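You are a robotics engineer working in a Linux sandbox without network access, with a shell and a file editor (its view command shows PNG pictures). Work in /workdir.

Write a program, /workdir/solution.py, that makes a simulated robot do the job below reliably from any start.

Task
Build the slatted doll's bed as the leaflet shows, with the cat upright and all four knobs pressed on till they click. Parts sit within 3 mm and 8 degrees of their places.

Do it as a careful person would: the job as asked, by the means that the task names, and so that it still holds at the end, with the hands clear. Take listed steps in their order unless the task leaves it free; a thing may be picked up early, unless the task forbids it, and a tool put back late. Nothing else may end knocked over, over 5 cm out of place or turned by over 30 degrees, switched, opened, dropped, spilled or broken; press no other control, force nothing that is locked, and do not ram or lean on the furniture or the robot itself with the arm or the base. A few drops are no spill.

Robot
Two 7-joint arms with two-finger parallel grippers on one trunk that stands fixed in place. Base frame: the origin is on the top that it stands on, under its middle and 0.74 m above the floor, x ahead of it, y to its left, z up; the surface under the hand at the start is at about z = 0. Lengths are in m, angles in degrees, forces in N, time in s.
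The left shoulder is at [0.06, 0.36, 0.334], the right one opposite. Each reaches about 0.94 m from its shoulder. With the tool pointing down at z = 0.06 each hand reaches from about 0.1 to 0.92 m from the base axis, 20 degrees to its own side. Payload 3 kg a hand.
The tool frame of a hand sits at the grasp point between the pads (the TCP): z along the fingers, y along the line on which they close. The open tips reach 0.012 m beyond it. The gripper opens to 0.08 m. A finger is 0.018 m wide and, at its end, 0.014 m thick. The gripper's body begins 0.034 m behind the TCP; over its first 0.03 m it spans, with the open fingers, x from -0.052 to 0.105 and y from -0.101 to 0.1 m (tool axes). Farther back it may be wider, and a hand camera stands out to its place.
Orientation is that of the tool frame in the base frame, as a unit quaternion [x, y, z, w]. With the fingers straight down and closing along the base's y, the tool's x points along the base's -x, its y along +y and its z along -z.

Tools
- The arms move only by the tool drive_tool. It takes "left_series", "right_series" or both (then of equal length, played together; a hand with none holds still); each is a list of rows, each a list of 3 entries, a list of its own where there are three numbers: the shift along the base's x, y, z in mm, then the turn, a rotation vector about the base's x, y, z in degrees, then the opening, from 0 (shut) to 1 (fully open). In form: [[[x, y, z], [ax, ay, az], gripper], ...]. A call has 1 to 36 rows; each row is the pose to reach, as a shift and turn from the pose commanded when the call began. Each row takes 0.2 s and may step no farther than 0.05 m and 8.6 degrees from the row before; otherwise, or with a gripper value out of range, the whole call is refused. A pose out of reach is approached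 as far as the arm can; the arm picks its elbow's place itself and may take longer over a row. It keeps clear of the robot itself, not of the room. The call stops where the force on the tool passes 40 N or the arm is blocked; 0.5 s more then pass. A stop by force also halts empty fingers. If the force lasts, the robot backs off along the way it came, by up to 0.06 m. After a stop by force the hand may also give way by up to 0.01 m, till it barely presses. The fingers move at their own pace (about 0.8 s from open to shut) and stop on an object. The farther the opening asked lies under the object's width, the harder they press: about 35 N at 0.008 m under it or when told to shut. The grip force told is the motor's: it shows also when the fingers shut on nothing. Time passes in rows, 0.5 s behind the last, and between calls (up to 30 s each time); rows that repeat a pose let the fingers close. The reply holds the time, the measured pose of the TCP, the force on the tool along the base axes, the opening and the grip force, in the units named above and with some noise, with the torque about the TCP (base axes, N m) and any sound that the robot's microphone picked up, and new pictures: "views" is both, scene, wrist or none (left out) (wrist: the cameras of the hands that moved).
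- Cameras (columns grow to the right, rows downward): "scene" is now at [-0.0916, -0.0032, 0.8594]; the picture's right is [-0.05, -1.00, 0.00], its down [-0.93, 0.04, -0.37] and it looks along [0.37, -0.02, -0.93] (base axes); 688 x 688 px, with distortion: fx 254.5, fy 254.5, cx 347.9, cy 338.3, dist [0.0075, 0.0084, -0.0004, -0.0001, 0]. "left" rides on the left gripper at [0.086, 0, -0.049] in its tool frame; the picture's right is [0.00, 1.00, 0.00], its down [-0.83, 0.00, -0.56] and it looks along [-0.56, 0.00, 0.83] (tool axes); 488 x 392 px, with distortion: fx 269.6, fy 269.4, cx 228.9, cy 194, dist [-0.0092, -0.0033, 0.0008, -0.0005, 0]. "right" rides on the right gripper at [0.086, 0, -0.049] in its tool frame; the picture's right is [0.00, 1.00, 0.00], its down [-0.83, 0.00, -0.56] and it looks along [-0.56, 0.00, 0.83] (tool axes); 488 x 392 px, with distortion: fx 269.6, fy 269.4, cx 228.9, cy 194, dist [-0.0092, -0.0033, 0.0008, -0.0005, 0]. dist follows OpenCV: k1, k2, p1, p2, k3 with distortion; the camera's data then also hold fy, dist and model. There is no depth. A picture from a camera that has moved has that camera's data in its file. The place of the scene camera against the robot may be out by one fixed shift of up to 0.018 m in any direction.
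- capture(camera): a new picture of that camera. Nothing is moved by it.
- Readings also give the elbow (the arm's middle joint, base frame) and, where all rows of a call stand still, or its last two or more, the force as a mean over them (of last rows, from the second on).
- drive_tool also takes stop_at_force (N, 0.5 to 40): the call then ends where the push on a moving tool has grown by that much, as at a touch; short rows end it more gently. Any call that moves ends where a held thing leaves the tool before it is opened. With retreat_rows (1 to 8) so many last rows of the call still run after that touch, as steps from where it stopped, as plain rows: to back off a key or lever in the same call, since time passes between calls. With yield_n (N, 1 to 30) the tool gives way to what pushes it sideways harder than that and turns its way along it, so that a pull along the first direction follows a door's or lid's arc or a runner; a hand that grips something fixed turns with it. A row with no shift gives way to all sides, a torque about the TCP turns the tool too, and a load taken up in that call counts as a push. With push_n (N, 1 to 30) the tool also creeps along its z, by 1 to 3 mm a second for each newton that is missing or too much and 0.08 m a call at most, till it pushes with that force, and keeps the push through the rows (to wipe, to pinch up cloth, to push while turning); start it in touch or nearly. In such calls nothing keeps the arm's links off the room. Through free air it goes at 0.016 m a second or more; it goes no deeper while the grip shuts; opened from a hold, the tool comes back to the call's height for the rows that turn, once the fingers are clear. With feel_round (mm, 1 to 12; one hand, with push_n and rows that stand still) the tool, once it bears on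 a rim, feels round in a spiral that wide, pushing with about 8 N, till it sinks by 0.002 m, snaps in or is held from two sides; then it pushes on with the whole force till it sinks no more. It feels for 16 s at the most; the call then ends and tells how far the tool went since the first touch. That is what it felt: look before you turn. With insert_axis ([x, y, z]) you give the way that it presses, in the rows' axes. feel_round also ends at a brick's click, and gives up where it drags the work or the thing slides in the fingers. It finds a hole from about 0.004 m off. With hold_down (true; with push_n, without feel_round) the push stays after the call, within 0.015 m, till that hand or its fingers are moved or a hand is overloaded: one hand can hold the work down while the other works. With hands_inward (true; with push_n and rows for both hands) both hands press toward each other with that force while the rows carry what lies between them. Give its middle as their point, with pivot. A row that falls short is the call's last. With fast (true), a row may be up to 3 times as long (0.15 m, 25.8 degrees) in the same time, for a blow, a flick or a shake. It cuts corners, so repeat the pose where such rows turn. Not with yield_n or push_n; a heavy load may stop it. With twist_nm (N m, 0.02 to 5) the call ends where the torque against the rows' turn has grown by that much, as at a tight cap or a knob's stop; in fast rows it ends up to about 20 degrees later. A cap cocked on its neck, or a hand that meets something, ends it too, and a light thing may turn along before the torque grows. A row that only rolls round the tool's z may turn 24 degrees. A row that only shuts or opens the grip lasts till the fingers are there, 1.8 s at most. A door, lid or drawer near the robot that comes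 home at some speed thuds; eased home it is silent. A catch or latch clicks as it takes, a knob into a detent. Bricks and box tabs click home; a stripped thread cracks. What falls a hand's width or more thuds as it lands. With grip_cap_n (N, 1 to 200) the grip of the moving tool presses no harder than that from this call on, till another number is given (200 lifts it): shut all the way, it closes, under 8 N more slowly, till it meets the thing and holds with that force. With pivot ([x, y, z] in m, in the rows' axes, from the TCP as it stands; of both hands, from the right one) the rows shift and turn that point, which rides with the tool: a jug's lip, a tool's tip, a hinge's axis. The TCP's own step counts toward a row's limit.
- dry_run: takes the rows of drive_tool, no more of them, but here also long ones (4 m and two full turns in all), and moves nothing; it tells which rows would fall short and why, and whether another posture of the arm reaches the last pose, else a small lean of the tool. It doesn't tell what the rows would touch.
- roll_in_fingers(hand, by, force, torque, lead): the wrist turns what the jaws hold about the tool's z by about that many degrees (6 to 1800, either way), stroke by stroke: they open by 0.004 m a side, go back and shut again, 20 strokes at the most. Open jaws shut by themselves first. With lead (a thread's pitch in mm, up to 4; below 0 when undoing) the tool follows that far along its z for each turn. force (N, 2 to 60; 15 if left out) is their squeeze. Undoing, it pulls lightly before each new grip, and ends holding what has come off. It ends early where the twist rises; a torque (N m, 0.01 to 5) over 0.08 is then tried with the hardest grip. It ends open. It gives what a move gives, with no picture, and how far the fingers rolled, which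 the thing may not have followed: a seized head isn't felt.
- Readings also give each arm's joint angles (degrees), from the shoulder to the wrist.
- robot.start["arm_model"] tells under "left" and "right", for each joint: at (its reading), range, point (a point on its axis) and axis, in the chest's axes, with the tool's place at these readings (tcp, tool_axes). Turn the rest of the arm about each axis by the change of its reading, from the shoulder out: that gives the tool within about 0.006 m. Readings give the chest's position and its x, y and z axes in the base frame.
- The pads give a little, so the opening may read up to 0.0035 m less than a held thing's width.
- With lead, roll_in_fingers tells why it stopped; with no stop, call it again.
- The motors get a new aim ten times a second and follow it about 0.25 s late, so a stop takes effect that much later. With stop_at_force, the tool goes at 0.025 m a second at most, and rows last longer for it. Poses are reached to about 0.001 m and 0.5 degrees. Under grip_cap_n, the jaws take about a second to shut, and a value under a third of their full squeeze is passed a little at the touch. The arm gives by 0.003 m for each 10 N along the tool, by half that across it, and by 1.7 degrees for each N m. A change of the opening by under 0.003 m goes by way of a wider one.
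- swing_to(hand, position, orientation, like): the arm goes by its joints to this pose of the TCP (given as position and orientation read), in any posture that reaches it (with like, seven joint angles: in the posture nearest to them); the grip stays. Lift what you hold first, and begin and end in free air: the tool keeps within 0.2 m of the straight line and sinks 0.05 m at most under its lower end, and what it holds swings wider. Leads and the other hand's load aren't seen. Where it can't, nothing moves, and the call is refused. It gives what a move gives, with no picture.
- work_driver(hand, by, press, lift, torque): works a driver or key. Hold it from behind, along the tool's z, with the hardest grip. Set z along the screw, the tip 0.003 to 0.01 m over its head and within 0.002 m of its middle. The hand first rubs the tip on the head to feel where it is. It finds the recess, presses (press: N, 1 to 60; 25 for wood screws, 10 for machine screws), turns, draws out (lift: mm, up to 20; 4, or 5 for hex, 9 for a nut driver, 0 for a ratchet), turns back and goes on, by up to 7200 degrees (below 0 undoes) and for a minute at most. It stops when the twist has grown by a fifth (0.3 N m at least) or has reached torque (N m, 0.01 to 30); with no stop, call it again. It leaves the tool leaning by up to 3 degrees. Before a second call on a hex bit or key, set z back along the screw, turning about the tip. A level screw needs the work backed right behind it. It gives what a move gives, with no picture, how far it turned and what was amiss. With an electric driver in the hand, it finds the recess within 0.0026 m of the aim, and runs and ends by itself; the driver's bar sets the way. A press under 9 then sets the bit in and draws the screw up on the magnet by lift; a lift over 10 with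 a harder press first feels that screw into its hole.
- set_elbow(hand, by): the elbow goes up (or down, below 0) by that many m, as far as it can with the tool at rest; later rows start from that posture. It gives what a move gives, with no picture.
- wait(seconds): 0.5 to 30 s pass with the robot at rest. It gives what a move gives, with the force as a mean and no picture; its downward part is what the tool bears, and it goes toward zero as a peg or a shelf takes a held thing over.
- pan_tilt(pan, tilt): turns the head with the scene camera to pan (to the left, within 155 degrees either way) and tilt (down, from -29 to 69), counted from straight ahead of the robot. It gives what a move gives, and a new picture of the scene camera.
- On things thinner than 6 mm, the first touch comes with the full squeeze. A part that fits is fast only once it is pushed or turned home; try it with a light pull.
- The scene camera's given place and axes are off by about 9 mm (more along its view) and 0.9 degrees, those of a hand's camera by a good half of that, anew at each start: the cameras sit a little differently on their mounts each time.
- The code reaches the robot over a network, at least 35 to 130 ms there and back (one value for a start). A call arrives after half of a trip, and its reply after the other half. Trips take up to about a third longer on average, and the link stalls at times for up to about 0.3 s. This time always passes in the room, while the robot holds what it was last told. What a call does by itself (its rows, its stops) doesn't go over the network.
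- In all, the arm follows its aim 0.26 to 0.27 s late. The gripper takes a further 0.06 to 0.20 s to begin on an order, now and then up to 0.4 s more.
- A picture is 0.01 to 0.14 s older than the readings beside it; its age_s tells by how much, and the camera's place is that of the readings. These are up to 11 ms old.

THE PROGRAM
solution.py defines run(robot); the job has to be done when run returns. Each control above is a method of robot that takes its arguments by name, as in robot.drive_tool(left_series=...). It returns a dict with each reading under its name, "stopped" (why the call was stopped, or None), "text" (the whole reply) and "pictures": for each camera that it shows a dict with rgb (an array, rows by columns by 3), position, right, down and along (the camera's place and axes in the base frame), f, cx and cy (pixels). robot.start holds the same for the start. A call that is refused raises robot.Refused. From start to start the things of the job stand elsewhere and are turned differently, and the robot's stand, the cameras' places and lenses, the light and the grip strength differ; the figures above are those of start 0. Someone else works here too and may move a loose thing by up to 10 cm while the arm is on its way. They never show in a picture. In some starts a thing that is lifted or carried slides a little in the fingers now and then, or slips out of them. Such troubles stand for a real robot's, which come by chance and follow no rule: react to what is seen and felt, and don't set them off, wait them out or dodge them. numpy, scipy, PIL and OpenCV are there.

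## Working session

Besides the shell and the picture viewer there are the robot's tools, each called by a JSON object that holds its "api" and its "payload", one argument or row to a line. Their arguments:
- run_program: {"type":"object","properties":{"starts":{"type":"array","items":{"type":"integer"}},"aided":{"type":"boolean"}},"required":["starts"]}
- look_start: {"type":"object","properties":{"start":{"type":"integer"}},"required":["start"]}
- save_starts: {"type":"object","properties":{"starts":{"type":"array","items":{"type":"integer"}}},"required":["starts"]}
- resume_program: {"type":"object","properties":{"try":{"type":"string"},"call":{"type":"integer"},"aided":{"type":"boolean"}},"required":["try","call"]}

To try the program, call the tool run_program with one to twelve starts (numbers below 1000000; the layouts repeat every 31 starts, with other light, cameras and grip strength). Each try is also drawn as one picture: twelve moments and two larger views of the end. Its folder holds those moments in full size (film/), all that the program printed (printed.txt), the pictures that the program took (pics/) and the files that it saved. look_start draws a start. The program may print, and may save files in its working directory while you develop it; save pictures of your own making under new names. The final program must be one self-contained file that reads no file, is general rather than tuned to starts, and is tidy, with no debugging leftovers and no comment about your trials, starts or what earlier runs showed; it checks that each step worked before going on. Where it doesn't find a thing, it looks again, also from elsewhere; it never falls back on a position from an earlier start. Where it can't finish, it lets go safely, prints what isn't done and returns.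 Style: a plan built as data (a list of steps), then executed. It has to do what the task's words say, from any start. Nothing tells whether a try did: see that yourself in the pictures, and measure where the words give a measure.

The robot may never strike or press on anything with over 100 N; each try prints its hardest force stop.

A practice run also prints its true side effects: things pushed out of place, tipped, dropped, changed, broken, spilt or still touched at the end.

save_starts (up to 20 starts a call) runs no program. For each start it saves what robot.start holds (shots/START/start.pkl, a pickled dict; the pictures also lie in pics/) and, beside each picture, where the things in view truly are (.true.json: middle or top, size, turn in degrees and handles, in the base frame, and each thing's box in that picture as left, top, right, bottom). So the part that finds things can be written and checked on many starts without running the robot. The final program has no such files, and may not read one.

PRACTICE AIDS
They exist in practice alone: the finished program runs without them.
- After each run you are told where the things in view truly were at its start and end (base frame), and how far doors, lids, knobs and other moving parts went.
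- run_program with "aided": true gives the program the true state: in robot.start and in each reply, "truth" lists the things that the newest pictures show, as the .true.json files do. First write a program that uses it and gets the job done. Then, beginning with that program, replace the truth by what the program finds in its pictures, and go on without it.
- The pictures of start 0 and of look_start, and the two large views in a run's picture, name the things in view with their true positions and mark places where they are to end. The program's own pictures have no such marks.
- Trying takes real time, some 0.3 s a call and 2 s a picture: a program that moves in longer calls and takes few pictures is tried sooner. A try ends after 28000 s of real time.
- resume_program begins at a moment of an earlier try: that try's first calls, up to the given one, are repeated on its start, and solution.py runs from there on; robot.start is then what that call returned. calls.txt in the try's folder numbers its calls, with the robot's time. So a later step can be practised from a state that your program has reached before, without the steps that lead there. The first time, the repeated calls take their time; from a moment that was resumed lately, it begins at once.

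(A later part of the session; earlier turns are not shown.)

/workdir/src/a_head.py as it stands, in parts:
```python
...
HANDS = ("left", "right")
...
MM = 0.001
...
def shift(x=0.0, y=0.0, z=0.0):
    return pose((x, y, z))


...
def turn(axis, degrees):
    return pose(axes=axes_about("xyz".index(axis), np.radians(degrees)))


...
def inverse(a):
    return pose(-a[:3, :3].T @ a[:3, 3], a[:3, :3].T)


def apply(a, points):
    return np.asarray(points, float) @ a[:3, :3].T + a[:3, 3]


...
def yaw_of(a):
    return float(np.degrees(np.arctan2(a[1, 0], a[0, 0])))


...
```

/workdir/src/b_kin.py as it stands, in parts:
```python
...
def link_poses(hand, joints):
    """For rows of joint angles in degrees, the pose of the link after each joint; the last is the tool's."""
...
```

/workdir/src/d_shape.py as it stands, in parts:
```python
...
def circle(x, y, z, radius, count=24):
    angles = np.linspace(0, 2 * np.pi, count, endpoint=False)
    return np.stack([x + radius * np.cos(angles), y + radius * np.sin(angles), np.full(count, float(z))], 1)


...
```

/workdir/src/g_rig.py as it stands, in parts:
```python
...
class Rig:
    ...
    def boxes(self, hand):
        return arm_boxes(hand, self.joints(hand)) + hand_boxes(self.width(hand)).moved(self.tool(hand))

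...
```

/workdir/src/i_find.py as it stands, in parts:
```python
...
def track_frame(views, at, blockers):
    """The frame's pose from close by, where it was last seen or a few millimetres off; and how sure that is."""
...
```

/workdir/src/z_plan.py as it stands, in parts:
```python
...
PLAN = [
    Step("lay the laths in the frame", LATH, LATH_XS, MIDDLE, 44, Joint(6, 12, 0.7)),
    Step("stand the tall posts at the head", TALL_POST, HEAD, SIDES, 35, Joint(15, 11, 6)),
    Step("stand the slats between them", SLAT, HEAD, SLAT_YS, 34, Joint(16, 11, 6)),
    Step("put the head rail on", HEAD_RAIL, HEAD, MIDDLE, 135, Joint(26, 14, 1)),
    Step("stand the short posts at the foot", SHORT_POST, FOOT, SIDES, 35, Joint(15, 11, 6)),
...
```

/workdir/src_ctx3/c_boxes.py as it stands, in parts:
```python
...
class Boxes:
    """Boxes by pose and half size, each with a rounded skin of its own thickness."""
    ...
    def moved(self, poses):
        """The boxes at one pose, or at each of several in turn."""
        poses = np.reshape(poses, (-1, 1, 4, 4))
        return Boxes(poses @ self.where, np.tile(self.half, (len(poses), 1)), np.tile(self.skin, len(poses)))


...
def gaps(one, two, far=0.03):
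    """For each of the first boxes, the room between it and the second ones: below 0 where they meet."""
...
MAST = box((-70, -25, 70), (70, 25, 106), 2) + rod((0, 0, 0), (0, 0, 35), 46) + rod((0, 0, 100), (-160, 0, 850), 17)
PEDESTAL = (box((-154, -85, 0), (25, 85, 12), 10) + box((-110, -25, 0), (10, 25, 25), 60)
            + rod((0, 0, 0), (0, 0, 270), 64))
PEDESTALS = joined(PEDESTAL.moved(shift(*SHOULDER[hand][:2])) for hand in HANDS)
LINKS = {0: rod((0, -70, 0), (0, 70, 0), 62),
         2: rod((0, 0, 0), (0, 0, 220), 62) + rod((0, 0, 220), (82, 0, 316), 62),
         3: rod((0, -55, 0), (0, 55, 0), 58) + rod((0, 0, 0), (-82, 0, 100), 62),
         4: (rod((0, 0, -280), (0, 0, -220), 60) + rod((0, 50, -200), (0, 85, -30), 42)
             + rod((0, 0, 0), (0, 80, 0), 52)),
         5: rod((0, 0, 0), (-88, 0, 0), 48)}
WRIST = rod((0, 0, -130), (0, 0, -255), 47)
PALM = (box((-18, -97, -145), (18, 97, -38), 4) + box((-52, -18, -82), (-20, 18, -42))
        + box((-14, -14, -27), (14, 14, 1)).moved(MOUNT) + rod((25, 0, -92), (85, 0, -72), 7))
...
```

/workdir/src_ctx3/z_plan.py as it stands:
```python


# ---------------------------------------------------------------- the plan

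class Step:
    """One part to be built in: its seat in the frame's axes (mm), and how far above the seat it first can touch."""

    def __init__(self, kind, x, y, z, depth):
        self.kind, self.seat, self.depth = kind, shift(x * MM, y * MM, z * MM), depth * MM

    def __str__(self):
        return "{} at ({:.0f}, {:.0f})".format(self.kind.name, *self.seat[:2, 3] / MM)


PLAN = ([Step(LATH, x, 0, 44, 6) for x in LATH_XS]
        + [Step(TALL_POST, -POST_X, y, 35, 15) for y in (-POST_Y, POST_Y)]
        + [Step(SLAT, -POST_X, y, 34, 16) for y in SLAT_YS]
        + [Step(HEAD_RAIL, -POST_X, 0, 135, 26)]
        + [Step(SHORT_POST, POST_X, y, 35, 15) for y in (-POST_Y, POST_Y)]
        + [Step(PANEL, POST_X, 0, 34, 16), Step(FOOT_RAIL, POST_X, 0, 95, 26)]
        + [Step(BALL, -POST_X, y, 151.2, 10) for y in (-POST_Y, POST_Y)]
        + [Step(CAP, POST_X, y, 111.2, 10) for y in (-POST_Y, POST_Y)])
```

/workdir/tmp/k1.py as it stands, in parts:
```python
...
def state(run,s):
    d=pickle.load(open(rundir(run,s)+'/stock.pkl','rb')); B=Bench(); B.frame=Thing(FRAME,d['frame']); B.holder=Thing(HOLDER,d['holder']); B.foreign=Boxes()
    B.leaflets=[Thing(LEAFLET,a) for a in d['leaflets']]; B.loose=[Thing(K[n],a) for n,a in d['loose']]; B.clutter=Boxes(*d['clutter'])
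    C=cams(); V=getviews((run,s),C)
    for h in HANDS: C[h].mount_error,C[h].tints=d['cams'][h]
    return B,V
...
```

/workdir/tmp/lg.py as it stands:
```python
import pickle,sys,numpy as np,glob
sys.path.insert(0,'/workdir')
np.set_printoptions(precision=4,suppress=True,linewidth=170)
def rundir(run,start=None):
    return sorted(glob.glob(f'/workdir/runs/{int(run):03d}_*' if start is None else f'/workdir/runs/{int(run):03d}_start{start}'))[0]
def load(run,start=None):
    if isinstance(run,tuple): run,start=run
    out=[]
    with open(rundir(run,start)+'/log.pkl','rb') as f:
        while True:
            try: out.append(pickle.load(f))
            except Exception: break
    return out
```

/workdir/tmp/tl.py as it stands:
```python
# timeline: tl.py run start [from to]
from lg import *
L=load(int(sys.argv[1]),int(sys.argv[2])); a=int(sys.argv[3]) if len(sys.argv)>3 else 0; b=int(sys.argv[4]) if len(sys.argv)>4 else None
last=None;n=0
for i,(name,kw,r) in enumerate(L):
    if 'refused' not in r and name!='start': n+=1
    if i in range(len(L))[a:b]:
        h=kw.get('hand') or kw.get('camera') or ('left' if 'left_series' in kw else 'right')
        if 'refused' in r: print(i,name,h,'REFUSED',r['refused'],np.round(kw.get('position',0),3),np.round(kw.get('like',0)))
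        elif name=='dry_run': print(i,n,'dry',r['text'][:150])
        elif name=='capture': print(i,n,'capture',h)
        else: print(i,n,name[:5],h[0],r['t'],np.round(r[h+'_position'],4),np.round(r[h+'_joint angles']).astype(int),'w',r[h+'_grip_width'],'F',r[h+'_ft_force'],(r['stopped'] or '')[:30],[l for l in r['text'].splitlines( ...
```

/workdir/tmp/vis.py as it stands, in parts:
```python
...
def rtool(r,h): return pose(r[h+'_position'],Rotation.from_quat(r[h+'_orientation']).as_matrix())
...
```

```bash
cd /workdir && grep -v CHECK runs/030_start15/log.txt | grep 'ball knob' | cut -c90-600; cd tmp; python - <<'E'
from lg import *
L=load(30,15)
for i,(n,kw,r) in enumerate(L):
    if 'text' in r and n!='start':
        f=max(np.linalg.norm(r.get(h+'_ft_force',[0])) for h in ('left','right'))
        if f>12 or 'passed' in r['text'] or ' 40 N' in r['text'] or '43' in (r.get('stopped') or ''): print(i,n,r['t'],round(f,1),{k:v for k,v in kw.items() if 'series' not in k},(r['stopped'] or '')[:300])
E
python tl.py 30 15 508 560 | grep -v capture | cut -c1-190;  python tl.py 30 6216 600 612 | cut -c1-190; python tl.py 30 6216 640 680 | grep -v capture | cut -c1-190
```

```text
[ 0.  -0.5] w-2.5  | frame 0.97 [0.3 0.2] 0.01 hand 0.71/0.66 > [ 0.5 -0.2  0.6] press 8 [281.3 -50.5 177. ] press 14 [281.5 -49.9 177.2]  seen 0.63 p0.66 s0.8 [0.3 0.6] seen 0.63 p0.60 s0.8 [1.1 0.2] w-2.6  press 8 [279.8 -49.8 174.5]
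[-0.5  0.2] w-2.4  | frame 0.69 [-0.   0.3] 0.02 hand 0.14/0.68 > [ 0.1 -0.5 15.1] feel 15 [-0.2 -2.   6. ] press 8 [355.   70.3 181.2] press 14 [355.4  68.9 181. ] ['pop'] seen 0.36 p0.11 s0.8 [-0.3  0.4] seen 0.45 p0.22 s0.8 [0.7 0.3] w-2.9  press 8 [354.6  73.5 174.8]
188 drive_tool 367.5 1.1 {'push_n': 4, 'feel_round': 3, 'insert_axis': [0.0, 0.0, -1.0]} stopped in row 3 (left hand): the force on the tool passed its limit at 43 N (the readings are from after the stop); the commanded pose is now the measured one
508 496 swing l 923.9 [0.4742 0.5333 0.3132] [ -4 -16 -15 139 -18  58 -57] w 0.0422 F [0.5, -0.5, 0.5]  
509 497 swing l 926.1 [0.4609 0.2428 0.1271] [ 35   2 -17 153 -37  26 -69] w 0.0422 F [0.2, 1.9, 0.4]  
510 498 swing l 927.3 [0.4614 0.2427 0.0671] [ 23  13  -7 150 -48  19 -58] w 0.0422 F [-0.7, 0.9, -0.6]  
512 500 swing l 929.4 [0.4766 0.2677 0.1252] [ 24   3 -11 152   2  25 -19] w 0.0422 F [0.5, 0.4, -0.8]  
513 501 swing l 930.5 [0.4761 0.2683 0.0643] [ 15  14  -2 150   2  15 -20] w 0.0422 F [-0.1, -0.2, 0.7]  
515 503 swing l 931.4 [0.476  0.2684 0.0644] [ 15  14  -2 150   2  15 -20] w 0.0422 F [0.0, 0.3, 0.8]  
516 504 drive l 933.8 [0.4762 0.2681 0.0243] [ 14  22  -1 149   3   9 -20] w 0.0422 F [-0.1, -0.1, 0.1]  
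517 505 drive l 935.1 [0.4761 0.2681 0.0243] [ 14  22  -1 149   3   9 -20] w 0.0236 F [-0.4, -0.2, -0.7]  
519 507 drive l 936.7 [0.4757 0.2676 0.0641] [ 15  14  -2 151   2  15 -19] w 0.0236 F [0.0, -0.2, -0.4]  
520 508 swing l 939.0 [0.3547 0.0723 0.2159] [ 46 -13  -2 152  -1  41  44] w 0.0228 F [0.3, 0.3, 0.5]  
522 510 swing l 940.0 [0.3546 0.0727 0.1935] [ 46 -10  -2 153  -1  37  44] w 0.0228 F [0.2, 0.9, -0.6]  
523 511 drive l 941.9 [0.3547 0.0722 0.1906] [ 46  -9  -2 153  -1  36  44] w 0.0228 F [0.2, -0.4, 0.7] stopped in row 7 (left hand):  
524 512 drive l 956.9 [0.3544 0.071  0.1815] [ 45  -8  -1 154   0  34  44] w 0.0228 F [-0.6, -0.2, 0.2] stopped in row 3 (left hand):  ['heard: pop']
525 513 drive l 958.6 [0.355  0.0703 0.1812] [ 45  -8  -1 154   0  34  44] w 0.0228 F [0.1, -1.4, 1.6] stopped in row 6 (left hand):  
526 514 drive l 960.9 [0.3554 0.0689 0.181 ] [ 45  -8   0 154   0  33  43] w 0.0227 F [-1.4, -0.7, 1.9] stopped in row 9 (left hand):  
527 515 drive l 962.0 [0.3554 0.069  0.1808] [ 45  -8   0 154   0  33  43] w 0.0417 F [-0.3, 0.3, 0.0]  
528 516 drive l 963.5 [0.3555 0.0677 0.2169] [ 45 -13   0 152   0  40  44] w 0.0417 F [-0.7, 0.6, 0.0]  
529 517 swing l 966.3 [0.3541 0.0545 0.2235] [ 52 -10  -6 147  -5  46 -40] w 0.0417 F [0.0, 0.5, -0.6]  
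531 519 swing l 969.2 [0.3545 0.0727 0.2152] [ 46 -13  -2 152   0  41  43] w 0.0417 F [-0.1, 0.0, -0.5]  
533 521 swing l 970.1 [0.3544 0.0728 0.2156] [ 46 -13  -2 152   0  41  43] w 0.0417 F [-0.8, 0.0, -1.1]  
534 522 drive l 972.5 [0.3548 0.0748 0.1757] [ 46  -7  -2 154   0  34  43] w 0.0417 F [-0.4, -0.1, 0.0]  
535 523 drive l 974.2 [0.3549 0.0744 0.1758] [ 46  -7  -2 154   0  34  43] w 0.0231 F [0.3, -0.4, 0.0]  
536 524 drive l 975.7 [0.3546 0.0735 0.1748] [ 46  -7  -1 154   0  33  43] w 0.0231 F [0.7, -0.4, 0.2] stopped in row 5 (left hand):  ['heard: snap']
537 525 drive l 976.6 [0.3539 0.074  0.1747] [ 46  -7  -1 154   0  33  43] w 0.0422 F [0.2, -0.2, -0.3]  
538 526 drive l 978.2 [0.3548 0.0737 0.2151] [ 45 -13  -1 152   0  41  43] w 0.0422 F [0.0, 0.5, -0.1]  
539 527 swing l 980.7 [0.4771 0.4    0.3637] [ -5 -24  -1 138   0  65  -1] w 0.0422 F [0.0, 0.0, -1.2]  
540 528 swing l 982.9 [0.2654 0.6537 0.5156] [-54 -35  -1 125   0  90 -45] w 0.0422 F [0.0, 0.0, -0.4]  
541 529 swing r 985.3 [ 0.463  -0.3601  0.3606] [  1 -27  -1 141   0  65  -9] w 0.0427 F [0.1, 0.7, -0.3]  
542 530 swing r 987.6 [ 0.2802 -0.0496  0.2151] [ 53 -18   2 157   1  41  26] w 0.0427 F [0.2, 0.0, 0.0]  
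544 532 swing r 988.5 [ 0.2805 -0.0496  0.2155] [ 53 -18   2 157   1  41  25] w 0.0427 F [-0.1, 0.4, 0.8]  
545 533 drive r 990.9 [ 0.2785 -0.051   0.1754] [ 53 -12   2 159   1  33  26] w 0.0427 F [-0.6, 0.2, 0.1]  
546 534 drive r 992.6 [ 0.2785 -0.051   0.1754] [ 53 -12   2 159   1  33  25] w 0.0234 F [-0.2, 0.8, 0.1]  
547 535 drive r 994.4 [ 0.2789 -0.0507  0.1744] [ 53 -12   2 159   1  33  25] w 0.0234 F [0.5, 0.9, 0.8] stopped in row 6 (right hand): ['heard: snap']
548 536 drive r 995.4 [ 0.2789 -0.0507  0.1743] [ 53 -12   2 159   1  33  25] w 0.0422 F [0.4, -0.5, 0.3]  
549 537 drive r 996.9 [ 0.2786 -0.0508  0.2153] [ 53 -18   2 158   1  41  25] w 0.0422 F [-0.7, 0.2, -0.4]  
550 538 drive r 1003.0 [ 0.2786 -0.0508  0.2152] [ 53 -18   2 158   1  41  25] w 0.0404 F [0.4, 0.3, 0.4]  
551 539 swing r 1005.0 [ 0.5749 -0.167   0.1639] [ 15  16   6 124  -3  45  -7] w 0.0404 F [0.6, -0.4, 0.4]  
552 540 swing r 1006.0 [ 0.5748 -0.1666  0.1045] [ 17  23   4 124  -4  37  -7] w 0.0404 F [0.1, 0.5, -0.8]  
554 542 swing r 1009.6 [ 0.5789 -0.165   0.0565] [  18   30    0  122   26   34 -124] w 0.0404 F [-0.2, -0.7, -0.4]  
556 544 swing r 1010.5 [ 0.579  -0.1651  0.0564] [  18   30    0  122   26   34 -124] w 0.0404 F [0.1, 0.2, -0.3]  
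557 545 drive r 1012.9 [ 0.5791 -0.1653  0.0165] [  17   35    2  120   28   31 -126] w 0.0404 F [-0.1, -0.3, -0.2]  
558 546 drive r 1014.0 [ 0.5791 -0.1653  0.0166] [  17   35    2  120   28   31 -126] w 0.0228 F [-0.3, -0.7, 0.5]  
600 564 drive l 1003.5 [0.118  0.0997 0.2179] [ 78 -20  -1 156   1  74   1] w 0.0403 F [-1.1, 0.1, -0.3]  
601 565 swing l 1006.0 [ 0.1914 -0.1015  0.2237] [ 51  -2  22 138   7  45  68] w 0.0403 F [0.8, 0.3, -0.2]  
602 566 swing l 1007.7 [ 0.1914 -0.1014  0.1036] [ 75  14  -1 140  10  28  65] w 0.0403 F [-0.1, -0.1, -0.2]  
603 567 capture left
604 568 swing l 1008.9 [ 0.191  -0.1018  0.1626] [ 75   5  -1 140   7  36  68] w 0.0403 F [-0.1, 0.3, -0.4]  
605 569 swing l 1015.8 [ 0.1959 -0.1026  0.1731] [  67    4    7  140   -1   36 -196] w 0.0403 F [0.3, -0.2, 0.5]  
606 570 swing l 1017.1 [ 0.1963 -0.1032  0.0534] [  57   22   14  139  -16   20 -185] w 0.0403 F [-0.6, 0.7, -0.2]  
607 571 capture left
608 572 swing l 1018.0 [ 0.1962 -0.103   0.0534] [  57   22   14  139  -16   20 -185] w 0.0403 F [0.1, -0.2, -0.5]  
609 573 drive l 1020.2 [ 0.1959 -0.1082  0.0245] [  59   28   11  137  -20   16 -182] w 0.0403 F [0.1, -0.5, 0.7] stopped in row 9 (left hand):  
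610 574 drive l 1021.0 [ 0.1959 -0.1082  0.0246] [  59   28   11  137  -20   16 -182] w 0.0403 F [-0.6, -0.1, -0.3]  
611 575 drive l 1022.4 [ 0.1959 -0.106   0.0524] [  56   23   14  139  -18   19 -183] w 0.0403 F [0.6, -0.5, 0.4]  
640 604 swing l 1072.2 [ 0.2003 -0.1017  0.104 ] [  74   13    0  142   -9   23 -108] w 0.0406 F [-0.4, 0.5, 0.6]  
642 606 swing l 1074.6 [ 0.1978 -0.1071  0.0526] [  60   23   11  138  -13   20 -172] w 0.0406 F [-0.8, -0.5, -0.2]  
644 608 swing l 1075.5 [ 0.1977 -0.1071  0.0527] [  60   23   11  138  -13   20 -172] w 0.0406 F [0.5, 0.6, -0.2]  
645 609 drive l 1077.6 [ 0.198  -0.1122  0.0273] [  62   27    9  137  -16   16 -170] w 0.0406 F [0.6, 0.3, 0.2] stopped in row 8 (left hand):  
646 610 drive l 1078.3 [ 0.1981 -0.1122  0.0274] [  62   27    9  137  -16   16 -170] w 0.0406 F [-0.1, -0.4, -1.0]  
647 611 drive l 1079.7 [ 0.1969 -0.1104  0.0537] [  60   23   12  138  -14   19 -171] w 0.0406 F [0.1, 0.4, 0.4]  
648 612 swing l 1082.5 [ 0.2151 -0.1068  0.259 ] [ 72  -6   4 138 -26  46 -86] w 0.0406 F [-0.4, 0.2, -0.3]  
650 614 swing l 1086.8 [ 0.1797 -0.1072  0.2591] [101  -2 -31 132  20  58  59] w 0.0406 F [0.3, -0.3, 0.9]  
652 616 swing l 1088.7 [ 0.1613 -0.0709  0.2564] [ 71  -7   4 137   7  60  26] w 0.0406 F [0.2, 1.0, 0.1]  
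654 618 swing l 1091.4 [ 0.1746 -0.1296  0.2096] [ 67   1   8 139  16  35 107] w 0.0406 F [-0.5, -0.2, 0.2]  
656 620 swing l 1097.9 [ 0.2632 -0.1309  0.1993] [  63    8    5  130    0   43 -133] w 0.0406 F [-0.2, -0.6, 0.7]  
658 622 swing l 1100.2 [ 0.2464 -0.0581  0.1994] [ 62  -3   4 144   2  39 -70] w 0.0406 F [-0.4, 0.1, 0.1]  
660 624 swing l 1106.5 [ 0.1913 -0.1026  0.163 ] [ 64   5   9 141   6  35  84] w 0.0406 F [0.2, 1.3, -0.2]  
661 625 swing l 1107.5 [ 0.1918 -0.1029  0.1034] [ 74  14   0 141  10  26  80] w 0.0406 F [-0.1, -0.3, 0.2]  
663 627 swing l 1108.8 [ 0.1925 -0.1031  0.1629] [ 66   5   7 141   7  35  83] w 0.0406 F [0.4, -0.2, 0.4]  
664 628 swing l 1115.7 [ 0.196  -0.1025  0.1761] [  67   10    7  129   -2   57 -180] w 0.0406 F [0.0, 0.4, -0.2]  
665 629 swing l 1116.9 [ 0.1959 -0.1023  0.0559] [  70   25    4  129   -3   42 -179] w 0.0406 F [0.5, 0.3, -0.4]  
667 631 swing l 1117.9 [ 0.1959 -0.1022  0.0559] [  68   25    6  129   -4   41 -178] w 0.0406 F [0.2, -0.3, 0.4]  
668 632 drive l 1120.2 [ 0.1951 -0.1029  0.0156] [  68   31    6  128   -6   37 -177] w 0.0406 F [0.7, -0.2, -0.1]  
669 633 drive l 1121.2 [ 0.1951 -0.1029  0.0156] [  68   31    6  128   -6   37 -177] w 0.0232 F [-0.5, 0.2, 0.0]  
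671 635 drive l 1122.8 [ 0.1962 -0.1023  0.0572] [  66   25    7  129   -5   42 -177] w 0.0232 F [1.0, 0.5, 0.4]  
672 636 swing l 1126.6 [0.3501 0.0995 0.2191] [ 35 -21   8 163  25  27 -54] w 0.0232 F [-0.1, 0.2, -0.3]  
673 637 swing l 1128.5 [0.35   0.0992 0.1597] [ 36 -10   9 164  36  16 -64] w 0.0232 F [-0.7, -0.2, 0.4]  
675 639 swing l 1129.5 [0.3503 0.0995 0.145 ] [ 38  -6   8 163  40  13 -68] w 0.0232 F [0.5, 0.0, 0.4]  
676 640 drive l 1134.3 [0.3505 0.0995 0.1269] [ 40  -2   8 162  48  10 -74] w 0.0232 F [0.2, -0.1, 0.5] stopped in row 21 (left hand): ['heard: snap']
677 641 drive l 1135.4 [0.3505 0.0994 0.1268] [ 40  -2   8 162  48  10 -74] w 0.04 F [0.0, 0.5, -1.3]  
678 642 drive l 1136.8 [0.3495 0.1006 0.1597] [ 36 -10   9 164  36  16 -64] w 0.04 F [0.5, -0.5, 0.1]  
679 643 swing l 1139.0 [0.4959 0.3657 0.3296] [ -8 -22   3 144  17  53 -54] w 0.04 F [0.8, -0.2, -0.6]  
```

```bash
cd /workdir && cat src/b_kin.py && cat > tmp/p2.py <<'E'
from k1 import *
def built(F,n=9):
    return [(st.kind.name,st.kind.shape.boxes.moved(F@s)) for st in PLAN[:n] for s in st.seats]
for run,s,F,calls in ((30,6216,shift(.235,.028)@turn('z',-1),(608,609,644,645,668)),):
    L=load(run,s)
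    for c in calls:
        r=L[c][2]; q=np.array(r['left_joint angles'],float); P=link_poses('left',q)
        out=[]
        for k,l in LINKS.items():
            for j in range(len(l)):
                g=[(gaps(l[j:j+1].moved(P[...,k,:,:]),b,.2).min(),n) for n,b in built(F,8)+[('mast',MAST),('ped',PEDESTALS[len(PEDESTAL):])]]
                g=min(g)
                if g[0]<.05: out.append((k,j,round(g[0]*1e3),g[1]))
        T=rtool(r,'left')
        g=min((gaps((PALM+WRIST).moved(T),b,.2).min(),n) for n,b in built(F,8))
        print(c,out,g, P[...,4,:3,3],P[...,5,:3,3],P[...,3,:3,3])
E
cd tmp; python p2.py; python tl.py 29 6208 568 582 | cut -c1-170; python - <<'E'
from lg import *
import re
print(open('/workdir/runs/029_start6208/log.txt').read()[-1500:])
E
```

```text
# ---------------------------------------------------------------- the arms' geometry

SIDE = {"left": -1.0, "right": 1.0}
SHOULDER = {"left": np.array([0.06, 0.36, 0.334]), "right": np.array([0.06, -0.36, 0.334])}
UPPER_ARM = np.array([0.0825, 0, 0.316])
FOREARM = np.array([-0.0825, 0, 0.384])
WRIST_TO_TOOL = np.array([-0.088, 0, 0.207])
JOINT_LOW = np.array([-164.0, -99, -164, 6, -164, -33, -209])
JOINT_HIGH = np.array([164.0, 99, 164, 172.5, 164, 160, 119])
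JOINT_COMFORT = np.array([20.0, 20, 20, 12, 20, 15, 20])


def link_poses(hand, joints):
    """For rows of joint angles in degrees, the pose of the link after each joint; the last is the tool's."""
    q = np.radians(np.atleast_2d(joints))
    links, axes, point = np.tile(np.eye(4), (len(q), 7, 1, 1)), np.eye(3), SHOULDER[hand]
    for k, offset in enumerate((None, None, None, UPPER_ARM, FOREARM, None, WRIST_TO_TOOL)):
        point = point if offset is None else point + axes @ offset
        axes = axes @ (axes_about(1, q[:, k]) if k % 2 else axes_about(2, SIDE[hand] * q[:, k]))
        links[:, k, :3, :3], links[:, k, :3, 3] = axes, point
    return links


def tool_pose(hand, joints):
    return link_poses(hand, joints)[0, 6]


def postures(hand, tool, step=4.0):
    """Rows of joint angles, within the joints' ranges, that put the tool at this pose."""
    side = SIDE[hand]
    q7 = np.radians(np.arange(JOINT_LOW[6] + 1, JOINT_HIGH[6], step))
    hand_axes = tool[:3, :3] @ axes_about(2, -side * q7)
    reach = tool[:3, 3] - hand_axes @ WRIST_TO_TOOL - SHOULDER[hand]
    upper, fore = np.linalg.norm(UPPER_ARM), np.linalg.norm(FOREARM)
    cosine = ((reach ** 2).sum(1) - upper ** 2 - fore ** 2) / (2 * upper * fore)
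    q4 = np.arctan2(*UPPER_ARM[::2]) - np.arctan2(*FOREARM[::2]) + np.arccos(np.clip(cosine, -1, 1))
    in_forearm = axes_about(1, -q4) @ UPPER_ARM + FOREARM
    in_hand = np.einsum("nji,nj->ni", hand_axes, reach)
    sine = -in_hand[:, 1] / np.where(np.abs(in_forearm[:, 0]) < 1e-9, 1e-9, in_forearm[:, 0])
    keep = (np.abs(cosine) < 1) & (np.abs(sine) <= 1)
    q7, q4, hand_axes, in_forearm, in_hand, sine = (
        np.concatenate([v[keep]] * 2) for v in (q7, q4, hand_axes, in_forearm, in_hand, sine))
    q5 = np.arcsin(sine)
    q5[len(q5) // 2:] = np.pi - q5[len(q5) // 2:]
    q6 = np.arctan2(in_forearm[:, 0] * np.cos(q5), in_forearm[:, 2]) - np.arctan2(in_hand[:, 0], in_hand[:, 2])
    arm = hand_axes @ axes_about(1, -q6) @ axes_about(2, -q5) @ axes_about(1, -q4)
    rows = []
    for lean in (1, -1):
        q1 = np.arctan2(lean * arm[:, 1, 2], lean * arm[:, 0, 2])
        q2 = lean * np.arccos(np.clip(arm[:, 2, 2], -1, 1))
        q3 = np.arctan2(lean * arm[:, 2, 1], -lean * arm[:, 2, 0])
        rows.append(np.degrees(np.stack([side * q1, q2, side * q3, q4, side * q5, q6, q7], 1)))
    rows = np.concatenate(rows)
    middle = (JOINT_LOW + JOINT_HIGH) / 2
    rows = wrap(rows - middle) + middle
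    return rows[((rows > JOINT_LOW) & (rows < JOINT_HIGH)).all(1)]


def strain(joints):
    """How awkward postures are: near the joints' ends, twisted, or with the wrist nearly straight."""
    room = np.minimum(joints - JOINT_LOW, JOINT_HIGH - joints)
    return ((np.maximum(0, 1 - room / JOINT_COMFORT) ** 2).sum(-1) * 8 + (joints[..., 2] / 45) ** 2
            + (joints[..., 4] / 110) ** 2 + np.maximum(0, np.abs(joints[..., 4]) - 95) / 3 + np.maximum(0, 1 - joints[..., 3] / 50) * 4)


def nearest_posture(hand, tool, joints):
    """The posture for this pose that the arm would come to from these joint angles, or None."""
    rows = postures(hand, tool, 2.0)
    if not len(rows):
        return None
    return rows[((((rows - joints) / 25) ** 2).sum(1) + strain(rows)).argmin()]
608 [(4, 2, 44, 'ball knob'), (5, 0, 48, 'ball knob')] (np.float64(0.022643237245127176), 'head rail') [[ 0.1886 -0.0149  0.2599]] [[ 0.1886 -0.0149  0.2599]] [[0.1493 0.1856 0.5953]]
609 [(4, 2, 26, 'ball knob'), (5, 0, 29, 'ball knob')] (np.float64(0.01456718290665299), 'lath') [[ 0.1924 -0.0178  0.2309]] [[ 0.1924 -0.0178  0.2309]] [[0.1572 0.1646 0.5769]]
644 [(4, 2, 42, 'ball knob'), (5, 0, 46, 'ball knob')] (np.float64(0.035466329777583516), 'lath') [[ 0.1867 -0.0199  0.2597]] [[ 0.1867 -0.0199  0.2597]] [[0.1432 0.1811 0.5943]]
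645 [(4, 2, 25, 'ball knob'), (5, 0, 29, 'ball knob')] (np.float64(0.017168389160137708), 'lath') [[ 0.1895 -0.0216  0.2331]] [[ 0.1895 -0.0216  0.2331]] [[0.1504 0.1624 0.5778]]
668 [(4, 2, 31, 'ball knob'), (5, 0, 35, 'ball knob')] (np.float64(0.020292128608951736), 'lath') [[ 0.191  -0.0717  0.2384]] [[ 0.191  -0.0717  0.2384]] [[0.1406 0.1424 0.5638]]
568 567 swing r 1132.0 [ 0.518  -0.3583  0.3409] [ -7 -16   7 134  -1  61 -17] w 0.0398 F [0.2, 0.6, -0.5]  
569 568 swing r 1134.2 [ 0.2657 -0.6531  0.5152] [-54 -35  -1 125   0  90 -44] w 0.0398 F [-0.8, -0.4, -0.2]  
570 569 swing l 1137.1 [0.4656 0.3412 0.1211] [   6    1   -4  157   -9   19 -130] w 0.0395 F [0.4, -0.4, -0.1]  
571 570 swing l 1138.2 [0.4657 0.3419 0.0612] [   1   13   -1  155  -17    9 -123] w 0.0395 F [0.0, -0.5, -0.4]  
572 571 capture left
573 572 swing l 1142.1 [0.4805 0.3548 0.2367] [  2 -19  -2 160  -1  24   2] w 0.0395 F [0.4, -0.6, 0.3]  
574 573 swing l 1143.9 [0.4809 0.3552 0.0569] [  0  17   1 159   2 -11  -1] w 0.0395 F [0.6, -0.1, 0.3]  
575 574 capture left
576 575 swing l 1144.7 [0.4807 0.3551 0.057 ] [  0  17   1 159   2 -11  -1] w 0.0395 F [0.1, -0.2, -0.3]  
577 576 drive l 1146.7 [0.4819 0.3538 0.0647] [  0  16   1 159   2 -11  -1] w 0.0395 F [0.6, -0.5, 0.2] stopped in row 3 (left hand):  ['heard: snap']
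578 577 drive l 1147.4 [0.4819 0.3538 0.0645] [  0  16   1 159   2 -11  -1] w 0.0395 F [0.0, 0.8, 0.6]  
579 578 drive l 1148.4 [0.482  0.3538 0.0569] [  0  18   1 159   2 -12  -1] w 0.0395 F [0.2, 1.0, -0.8]  
580 579 swing l 1153.4 [0.4981 0.3558 0.3196] [   5  -27   -5  154   -4   34 -176] w 0.0395 F [0.0, 0.0, 0.7]  
581 580 swing l 1154.4 [0.4986 0.3552 0.2597] [   3  -20   -3  158   -3   22 -177] w 0.0395 F [-0.4, 0.5, 0.2]  
| 0.42 [-0.2  0.8  0.8] 1.0 ALL painted 0.45
foot rail [117.   0.] r 954 c5.3 seen 0.88 p0.90 s1.0 [0.3 0.1] seen 0.89 p0.87 s0.9 [-0.1  0.4] w-0.5  | frame 0.91 [-0.4  0.1] 0.26 > [-0.3  0.5 -0.1] 
 CHECK frame 0.86 | 0.82 [ 0.4 -0.2  0.3] 0.6
ball knob [-117.   72.] r 992 c0.0 seen 0.42 p0.33 s1.0 [-0.   0.1] seen 0.69 p0.85 s1.0 [ 0.1 -0. ] w-2.8  | frame 0.80 [0.1 0.5] 0.01 > [ 0.4  0.4 -0. ] ['snap']
ball knob [-117.  -72.] l 1026 c7.2 seen 0.59 p0.52 s1.0 [-0.   0.8] seen 0.73 p0.87 s1.0 [-0.1 -0.1] w-2.0  | frame 0.58 [-1.7 -2.5] 0.06 > [-0.4 -0.3  9.7] feel 17 [0.  3.  9.7] feel 6 [0.9 1.  0. ] ['pop', 'snap']
 CHECK frame 0.96 | 0.45 [-0.  -0.4 -0.8] 0.8 | 0.52 [ 0.  -0.4  0.1] 0.2
 CHECK frame 0.73 | 0.30 [ 0.1 -0.4 -0.3] 0.3
 CHECK frame 0.81 | 0.62 [-0.1 -0.4 -0.1] 0.2
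flat knob [117.  72.] r 1091 c0.3 seen 0.84 p0.95 s1.0 [-0.1  0.1] seen 0.84 p0.93 s1.0 [-0.3 -0.1] w-1.3  | frame 0.89 [-0.  -0.2] 0.12 > [0.2 0.6 0. ] ['snap']
flat knob [117. -72.] l 1127 c1.5 seen 0.85 p0.78 s1.0 [0.3 0.3] seen 0.76 p0.88 s1.0 [-0.3  0.4]
 ! Misplaced('the hand did not get down to a flat knob (stopped in row 3 (left hand): the arm was blocked (forearm on something outside); the commanded pose is now the measured one)') 1148.4 [0.482 0.354 0.057]

flat knob [117. -72.] l 1173 c1.5 seen 0.88 p0.79 s1.0 [0.3 0.2] seen 0.77 p0.81 s1.0 [ 0.2 -0.1] w-0.8  | frame 0.94 [ 0.1 -0.1] 0.07 > [ 0.2 -0.   0.1] ['snap']
 CHECK frame 0.91 | 0.71 [-0.1 -0.4 -0. ] 0.1 | 0.75 [ 0.  -0.  -1.1] 1.1
```

```bash
cd /workdir && cat > tmp/p2.py <<'E'
from k1 import *
B,V=state(29,6208); v=[v for v in V if v.r['t']<1127][-1]
W=[v for v in V if 1080<v.r['t']<1127]
F8=B.frame.at
for v in W:
    F,sc=track_frame([v],F8,Boxes()); print(v.r['t'],round(sc,2),F[:2,3],yaw_of(F))
    if sc>.6: F8=F
print('leaf',[l.at[:2,3] for l in B.leaflets])
for run,s,F,calls in ((30,6216,shift(.233,.028)@turn('z',-1),(609,645,668)),(29,6208,F8,(571,574,576,577))):
    L=load(run,s)
    for c in calls:
        r=L[c][2]; q=np.array(r['left_joint angles'],float); P=link_poses('left',q)[0]
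        for y in (-72,72):
            b=apply(F,(-.117,y*MM,.1722))
            print(s,c,b.round(3),[(k,(apply(inverse(P[k]),b)*1e3).round()) for k in (4,5,6)])
E
cd tmp; python p2.py
```

```text
1083.2 0.71 [0.2752 0.1595] -102.42248845327488
1087.4 0.54 [0.2751 0.1594] -103.07365303908969
1090.9 0.57 [0.2749 0.1593] -103.0772124967425
1107.5 0.0 [0.2752 0.1595] -102.42248845327488
1110.0 0.0 [0.2752 0.1595] -102.42248845327488
1114.4 0.0 [0.2752 0.1595] -102.42248845327488
1118.9 0.58 [0.2748 0.1593] -103.12973089364534
leaf [array([0.619, 0.214]), array([ 0.609, -0.607])]
6216 609 [ 0.115 -0.042  0.172] [(4, array([ -4., -79.,  62.])), (5, array([-21., -79.,  59.])), (6, array([ -65.,   81., -148.]))]
6216 609 [0.117 0.102 0.172] [(4, array([134., -72.,  21.])), (5, array([123., -72.,  57.])), (6, array([-209.,   78., -150.]))]
6216 645 [ 0.115 -0.042  0.172] [(4, array([  4., -76.,  62.])), (5, array([-13., -76.,  61.])), (6, array([ -87.,   62., -146.]))]
6216 645 [0.117 0.102 0.172] [(4, array([141., -62.,  21.])), (5, array([130., -62.,  59.])), (6, array([-226.,   22., -148.]))]
6216 668 [ 0.115 -0.042  0.172] [(4, array([ 67., -67.,  45.])), (5, array([ 26., -67.,  76.])), (6, array([-118.,   61., -131.]))]
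6216 668 [0.117 0.102 0.172] [(4, array([197., -35.,  -8.])), (5, array([162., -35., 112.])), (6, array([-251.,   22.,  -95.]))]
6208 571 [0.23  0.289 0.172] [(4, array([ 128., -112.,   61.])), (5, array([ 117., -112.,   81.])), (6, array([-206., -111., -126.]))]
6208 571 [0.371 0.258 0.172] [(4, array([ -12., -101.,   90.])), (5, array([ -26., -101.,   87.])), (6, array([-119.,    3., -120.]))]
6208 574 [0.23  0.289 0.172] [(4, array([117., -64.,  54.])), (5, array([125., -64.,  31.])), (6, array([ 213.,  -66., -176.]))]
6208 574 [0.371 0.258 0.172] [(4, array([-23., -96.,  64.])), (5, array([-10., -96.,  67.])), (6, array([  77.,  -97., -140.]))]
6208 576 [0.23  0.289 0.172] [(4, array([117., -64.,  54.])), (5, array([125., -64.,  31.])), (6, array([ 212.,  -66., -176.]))]
6208 576 [0.371 0.258 0.172] [(4, array([-23., -96.,  64.])), (5, array([-11., -96.,  67.])), (6, array([  76.,  -97., -140.]))]
6208 577 [0.23  0.289 0.172] [(4, array([117., -63.,  58.])), (5, array([126., -63.,  35.])), (6, array([ 213.,  -66., -172.]))]
6208 577 [0.371 0.258 0.172] [(4, array([-23., -95.,  70.])), (5, array([ -9., -95.,  73.])), (6, array([  78.,  -96., -134.]))]
```

```bash
cd /workdir && cat > tmp/p3.py <<'E'
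from k1 import *
r=load(30,6216)[0][2]
p=r['pictures']['scene']; im=cv2.resize(p['rgb'][...,::-1],None,fx=2,fy=2)
R=np.array([p['right'],p['down'],p['along']]); c=np.array(p['position'])
def pr(x):
    s=R@(x-c); return np.array([p['f']*s[0]/s[2]+p['cx'],p['f']*s[1]/s[2]+p['cy']])*2,p['f']/s[2]*2
for h in HANDS:
    P=link_poses(h,np.array(r[h+'_joint angles'],float))[0]
    for y,col in ((.08,(0,0,255)),(-.08,(0,255,0)),(0,(255,0,0))):
        u,k=pr(apply(P[4],(0,y,0))); cv2.circle(im,tuple(int(a) for a in u),int(.052*k),col,1)
cv2.imwrite('a.png',im[150:900,100:1300])
E
cd tmp; python p3.py
```

```text
(no output)
```

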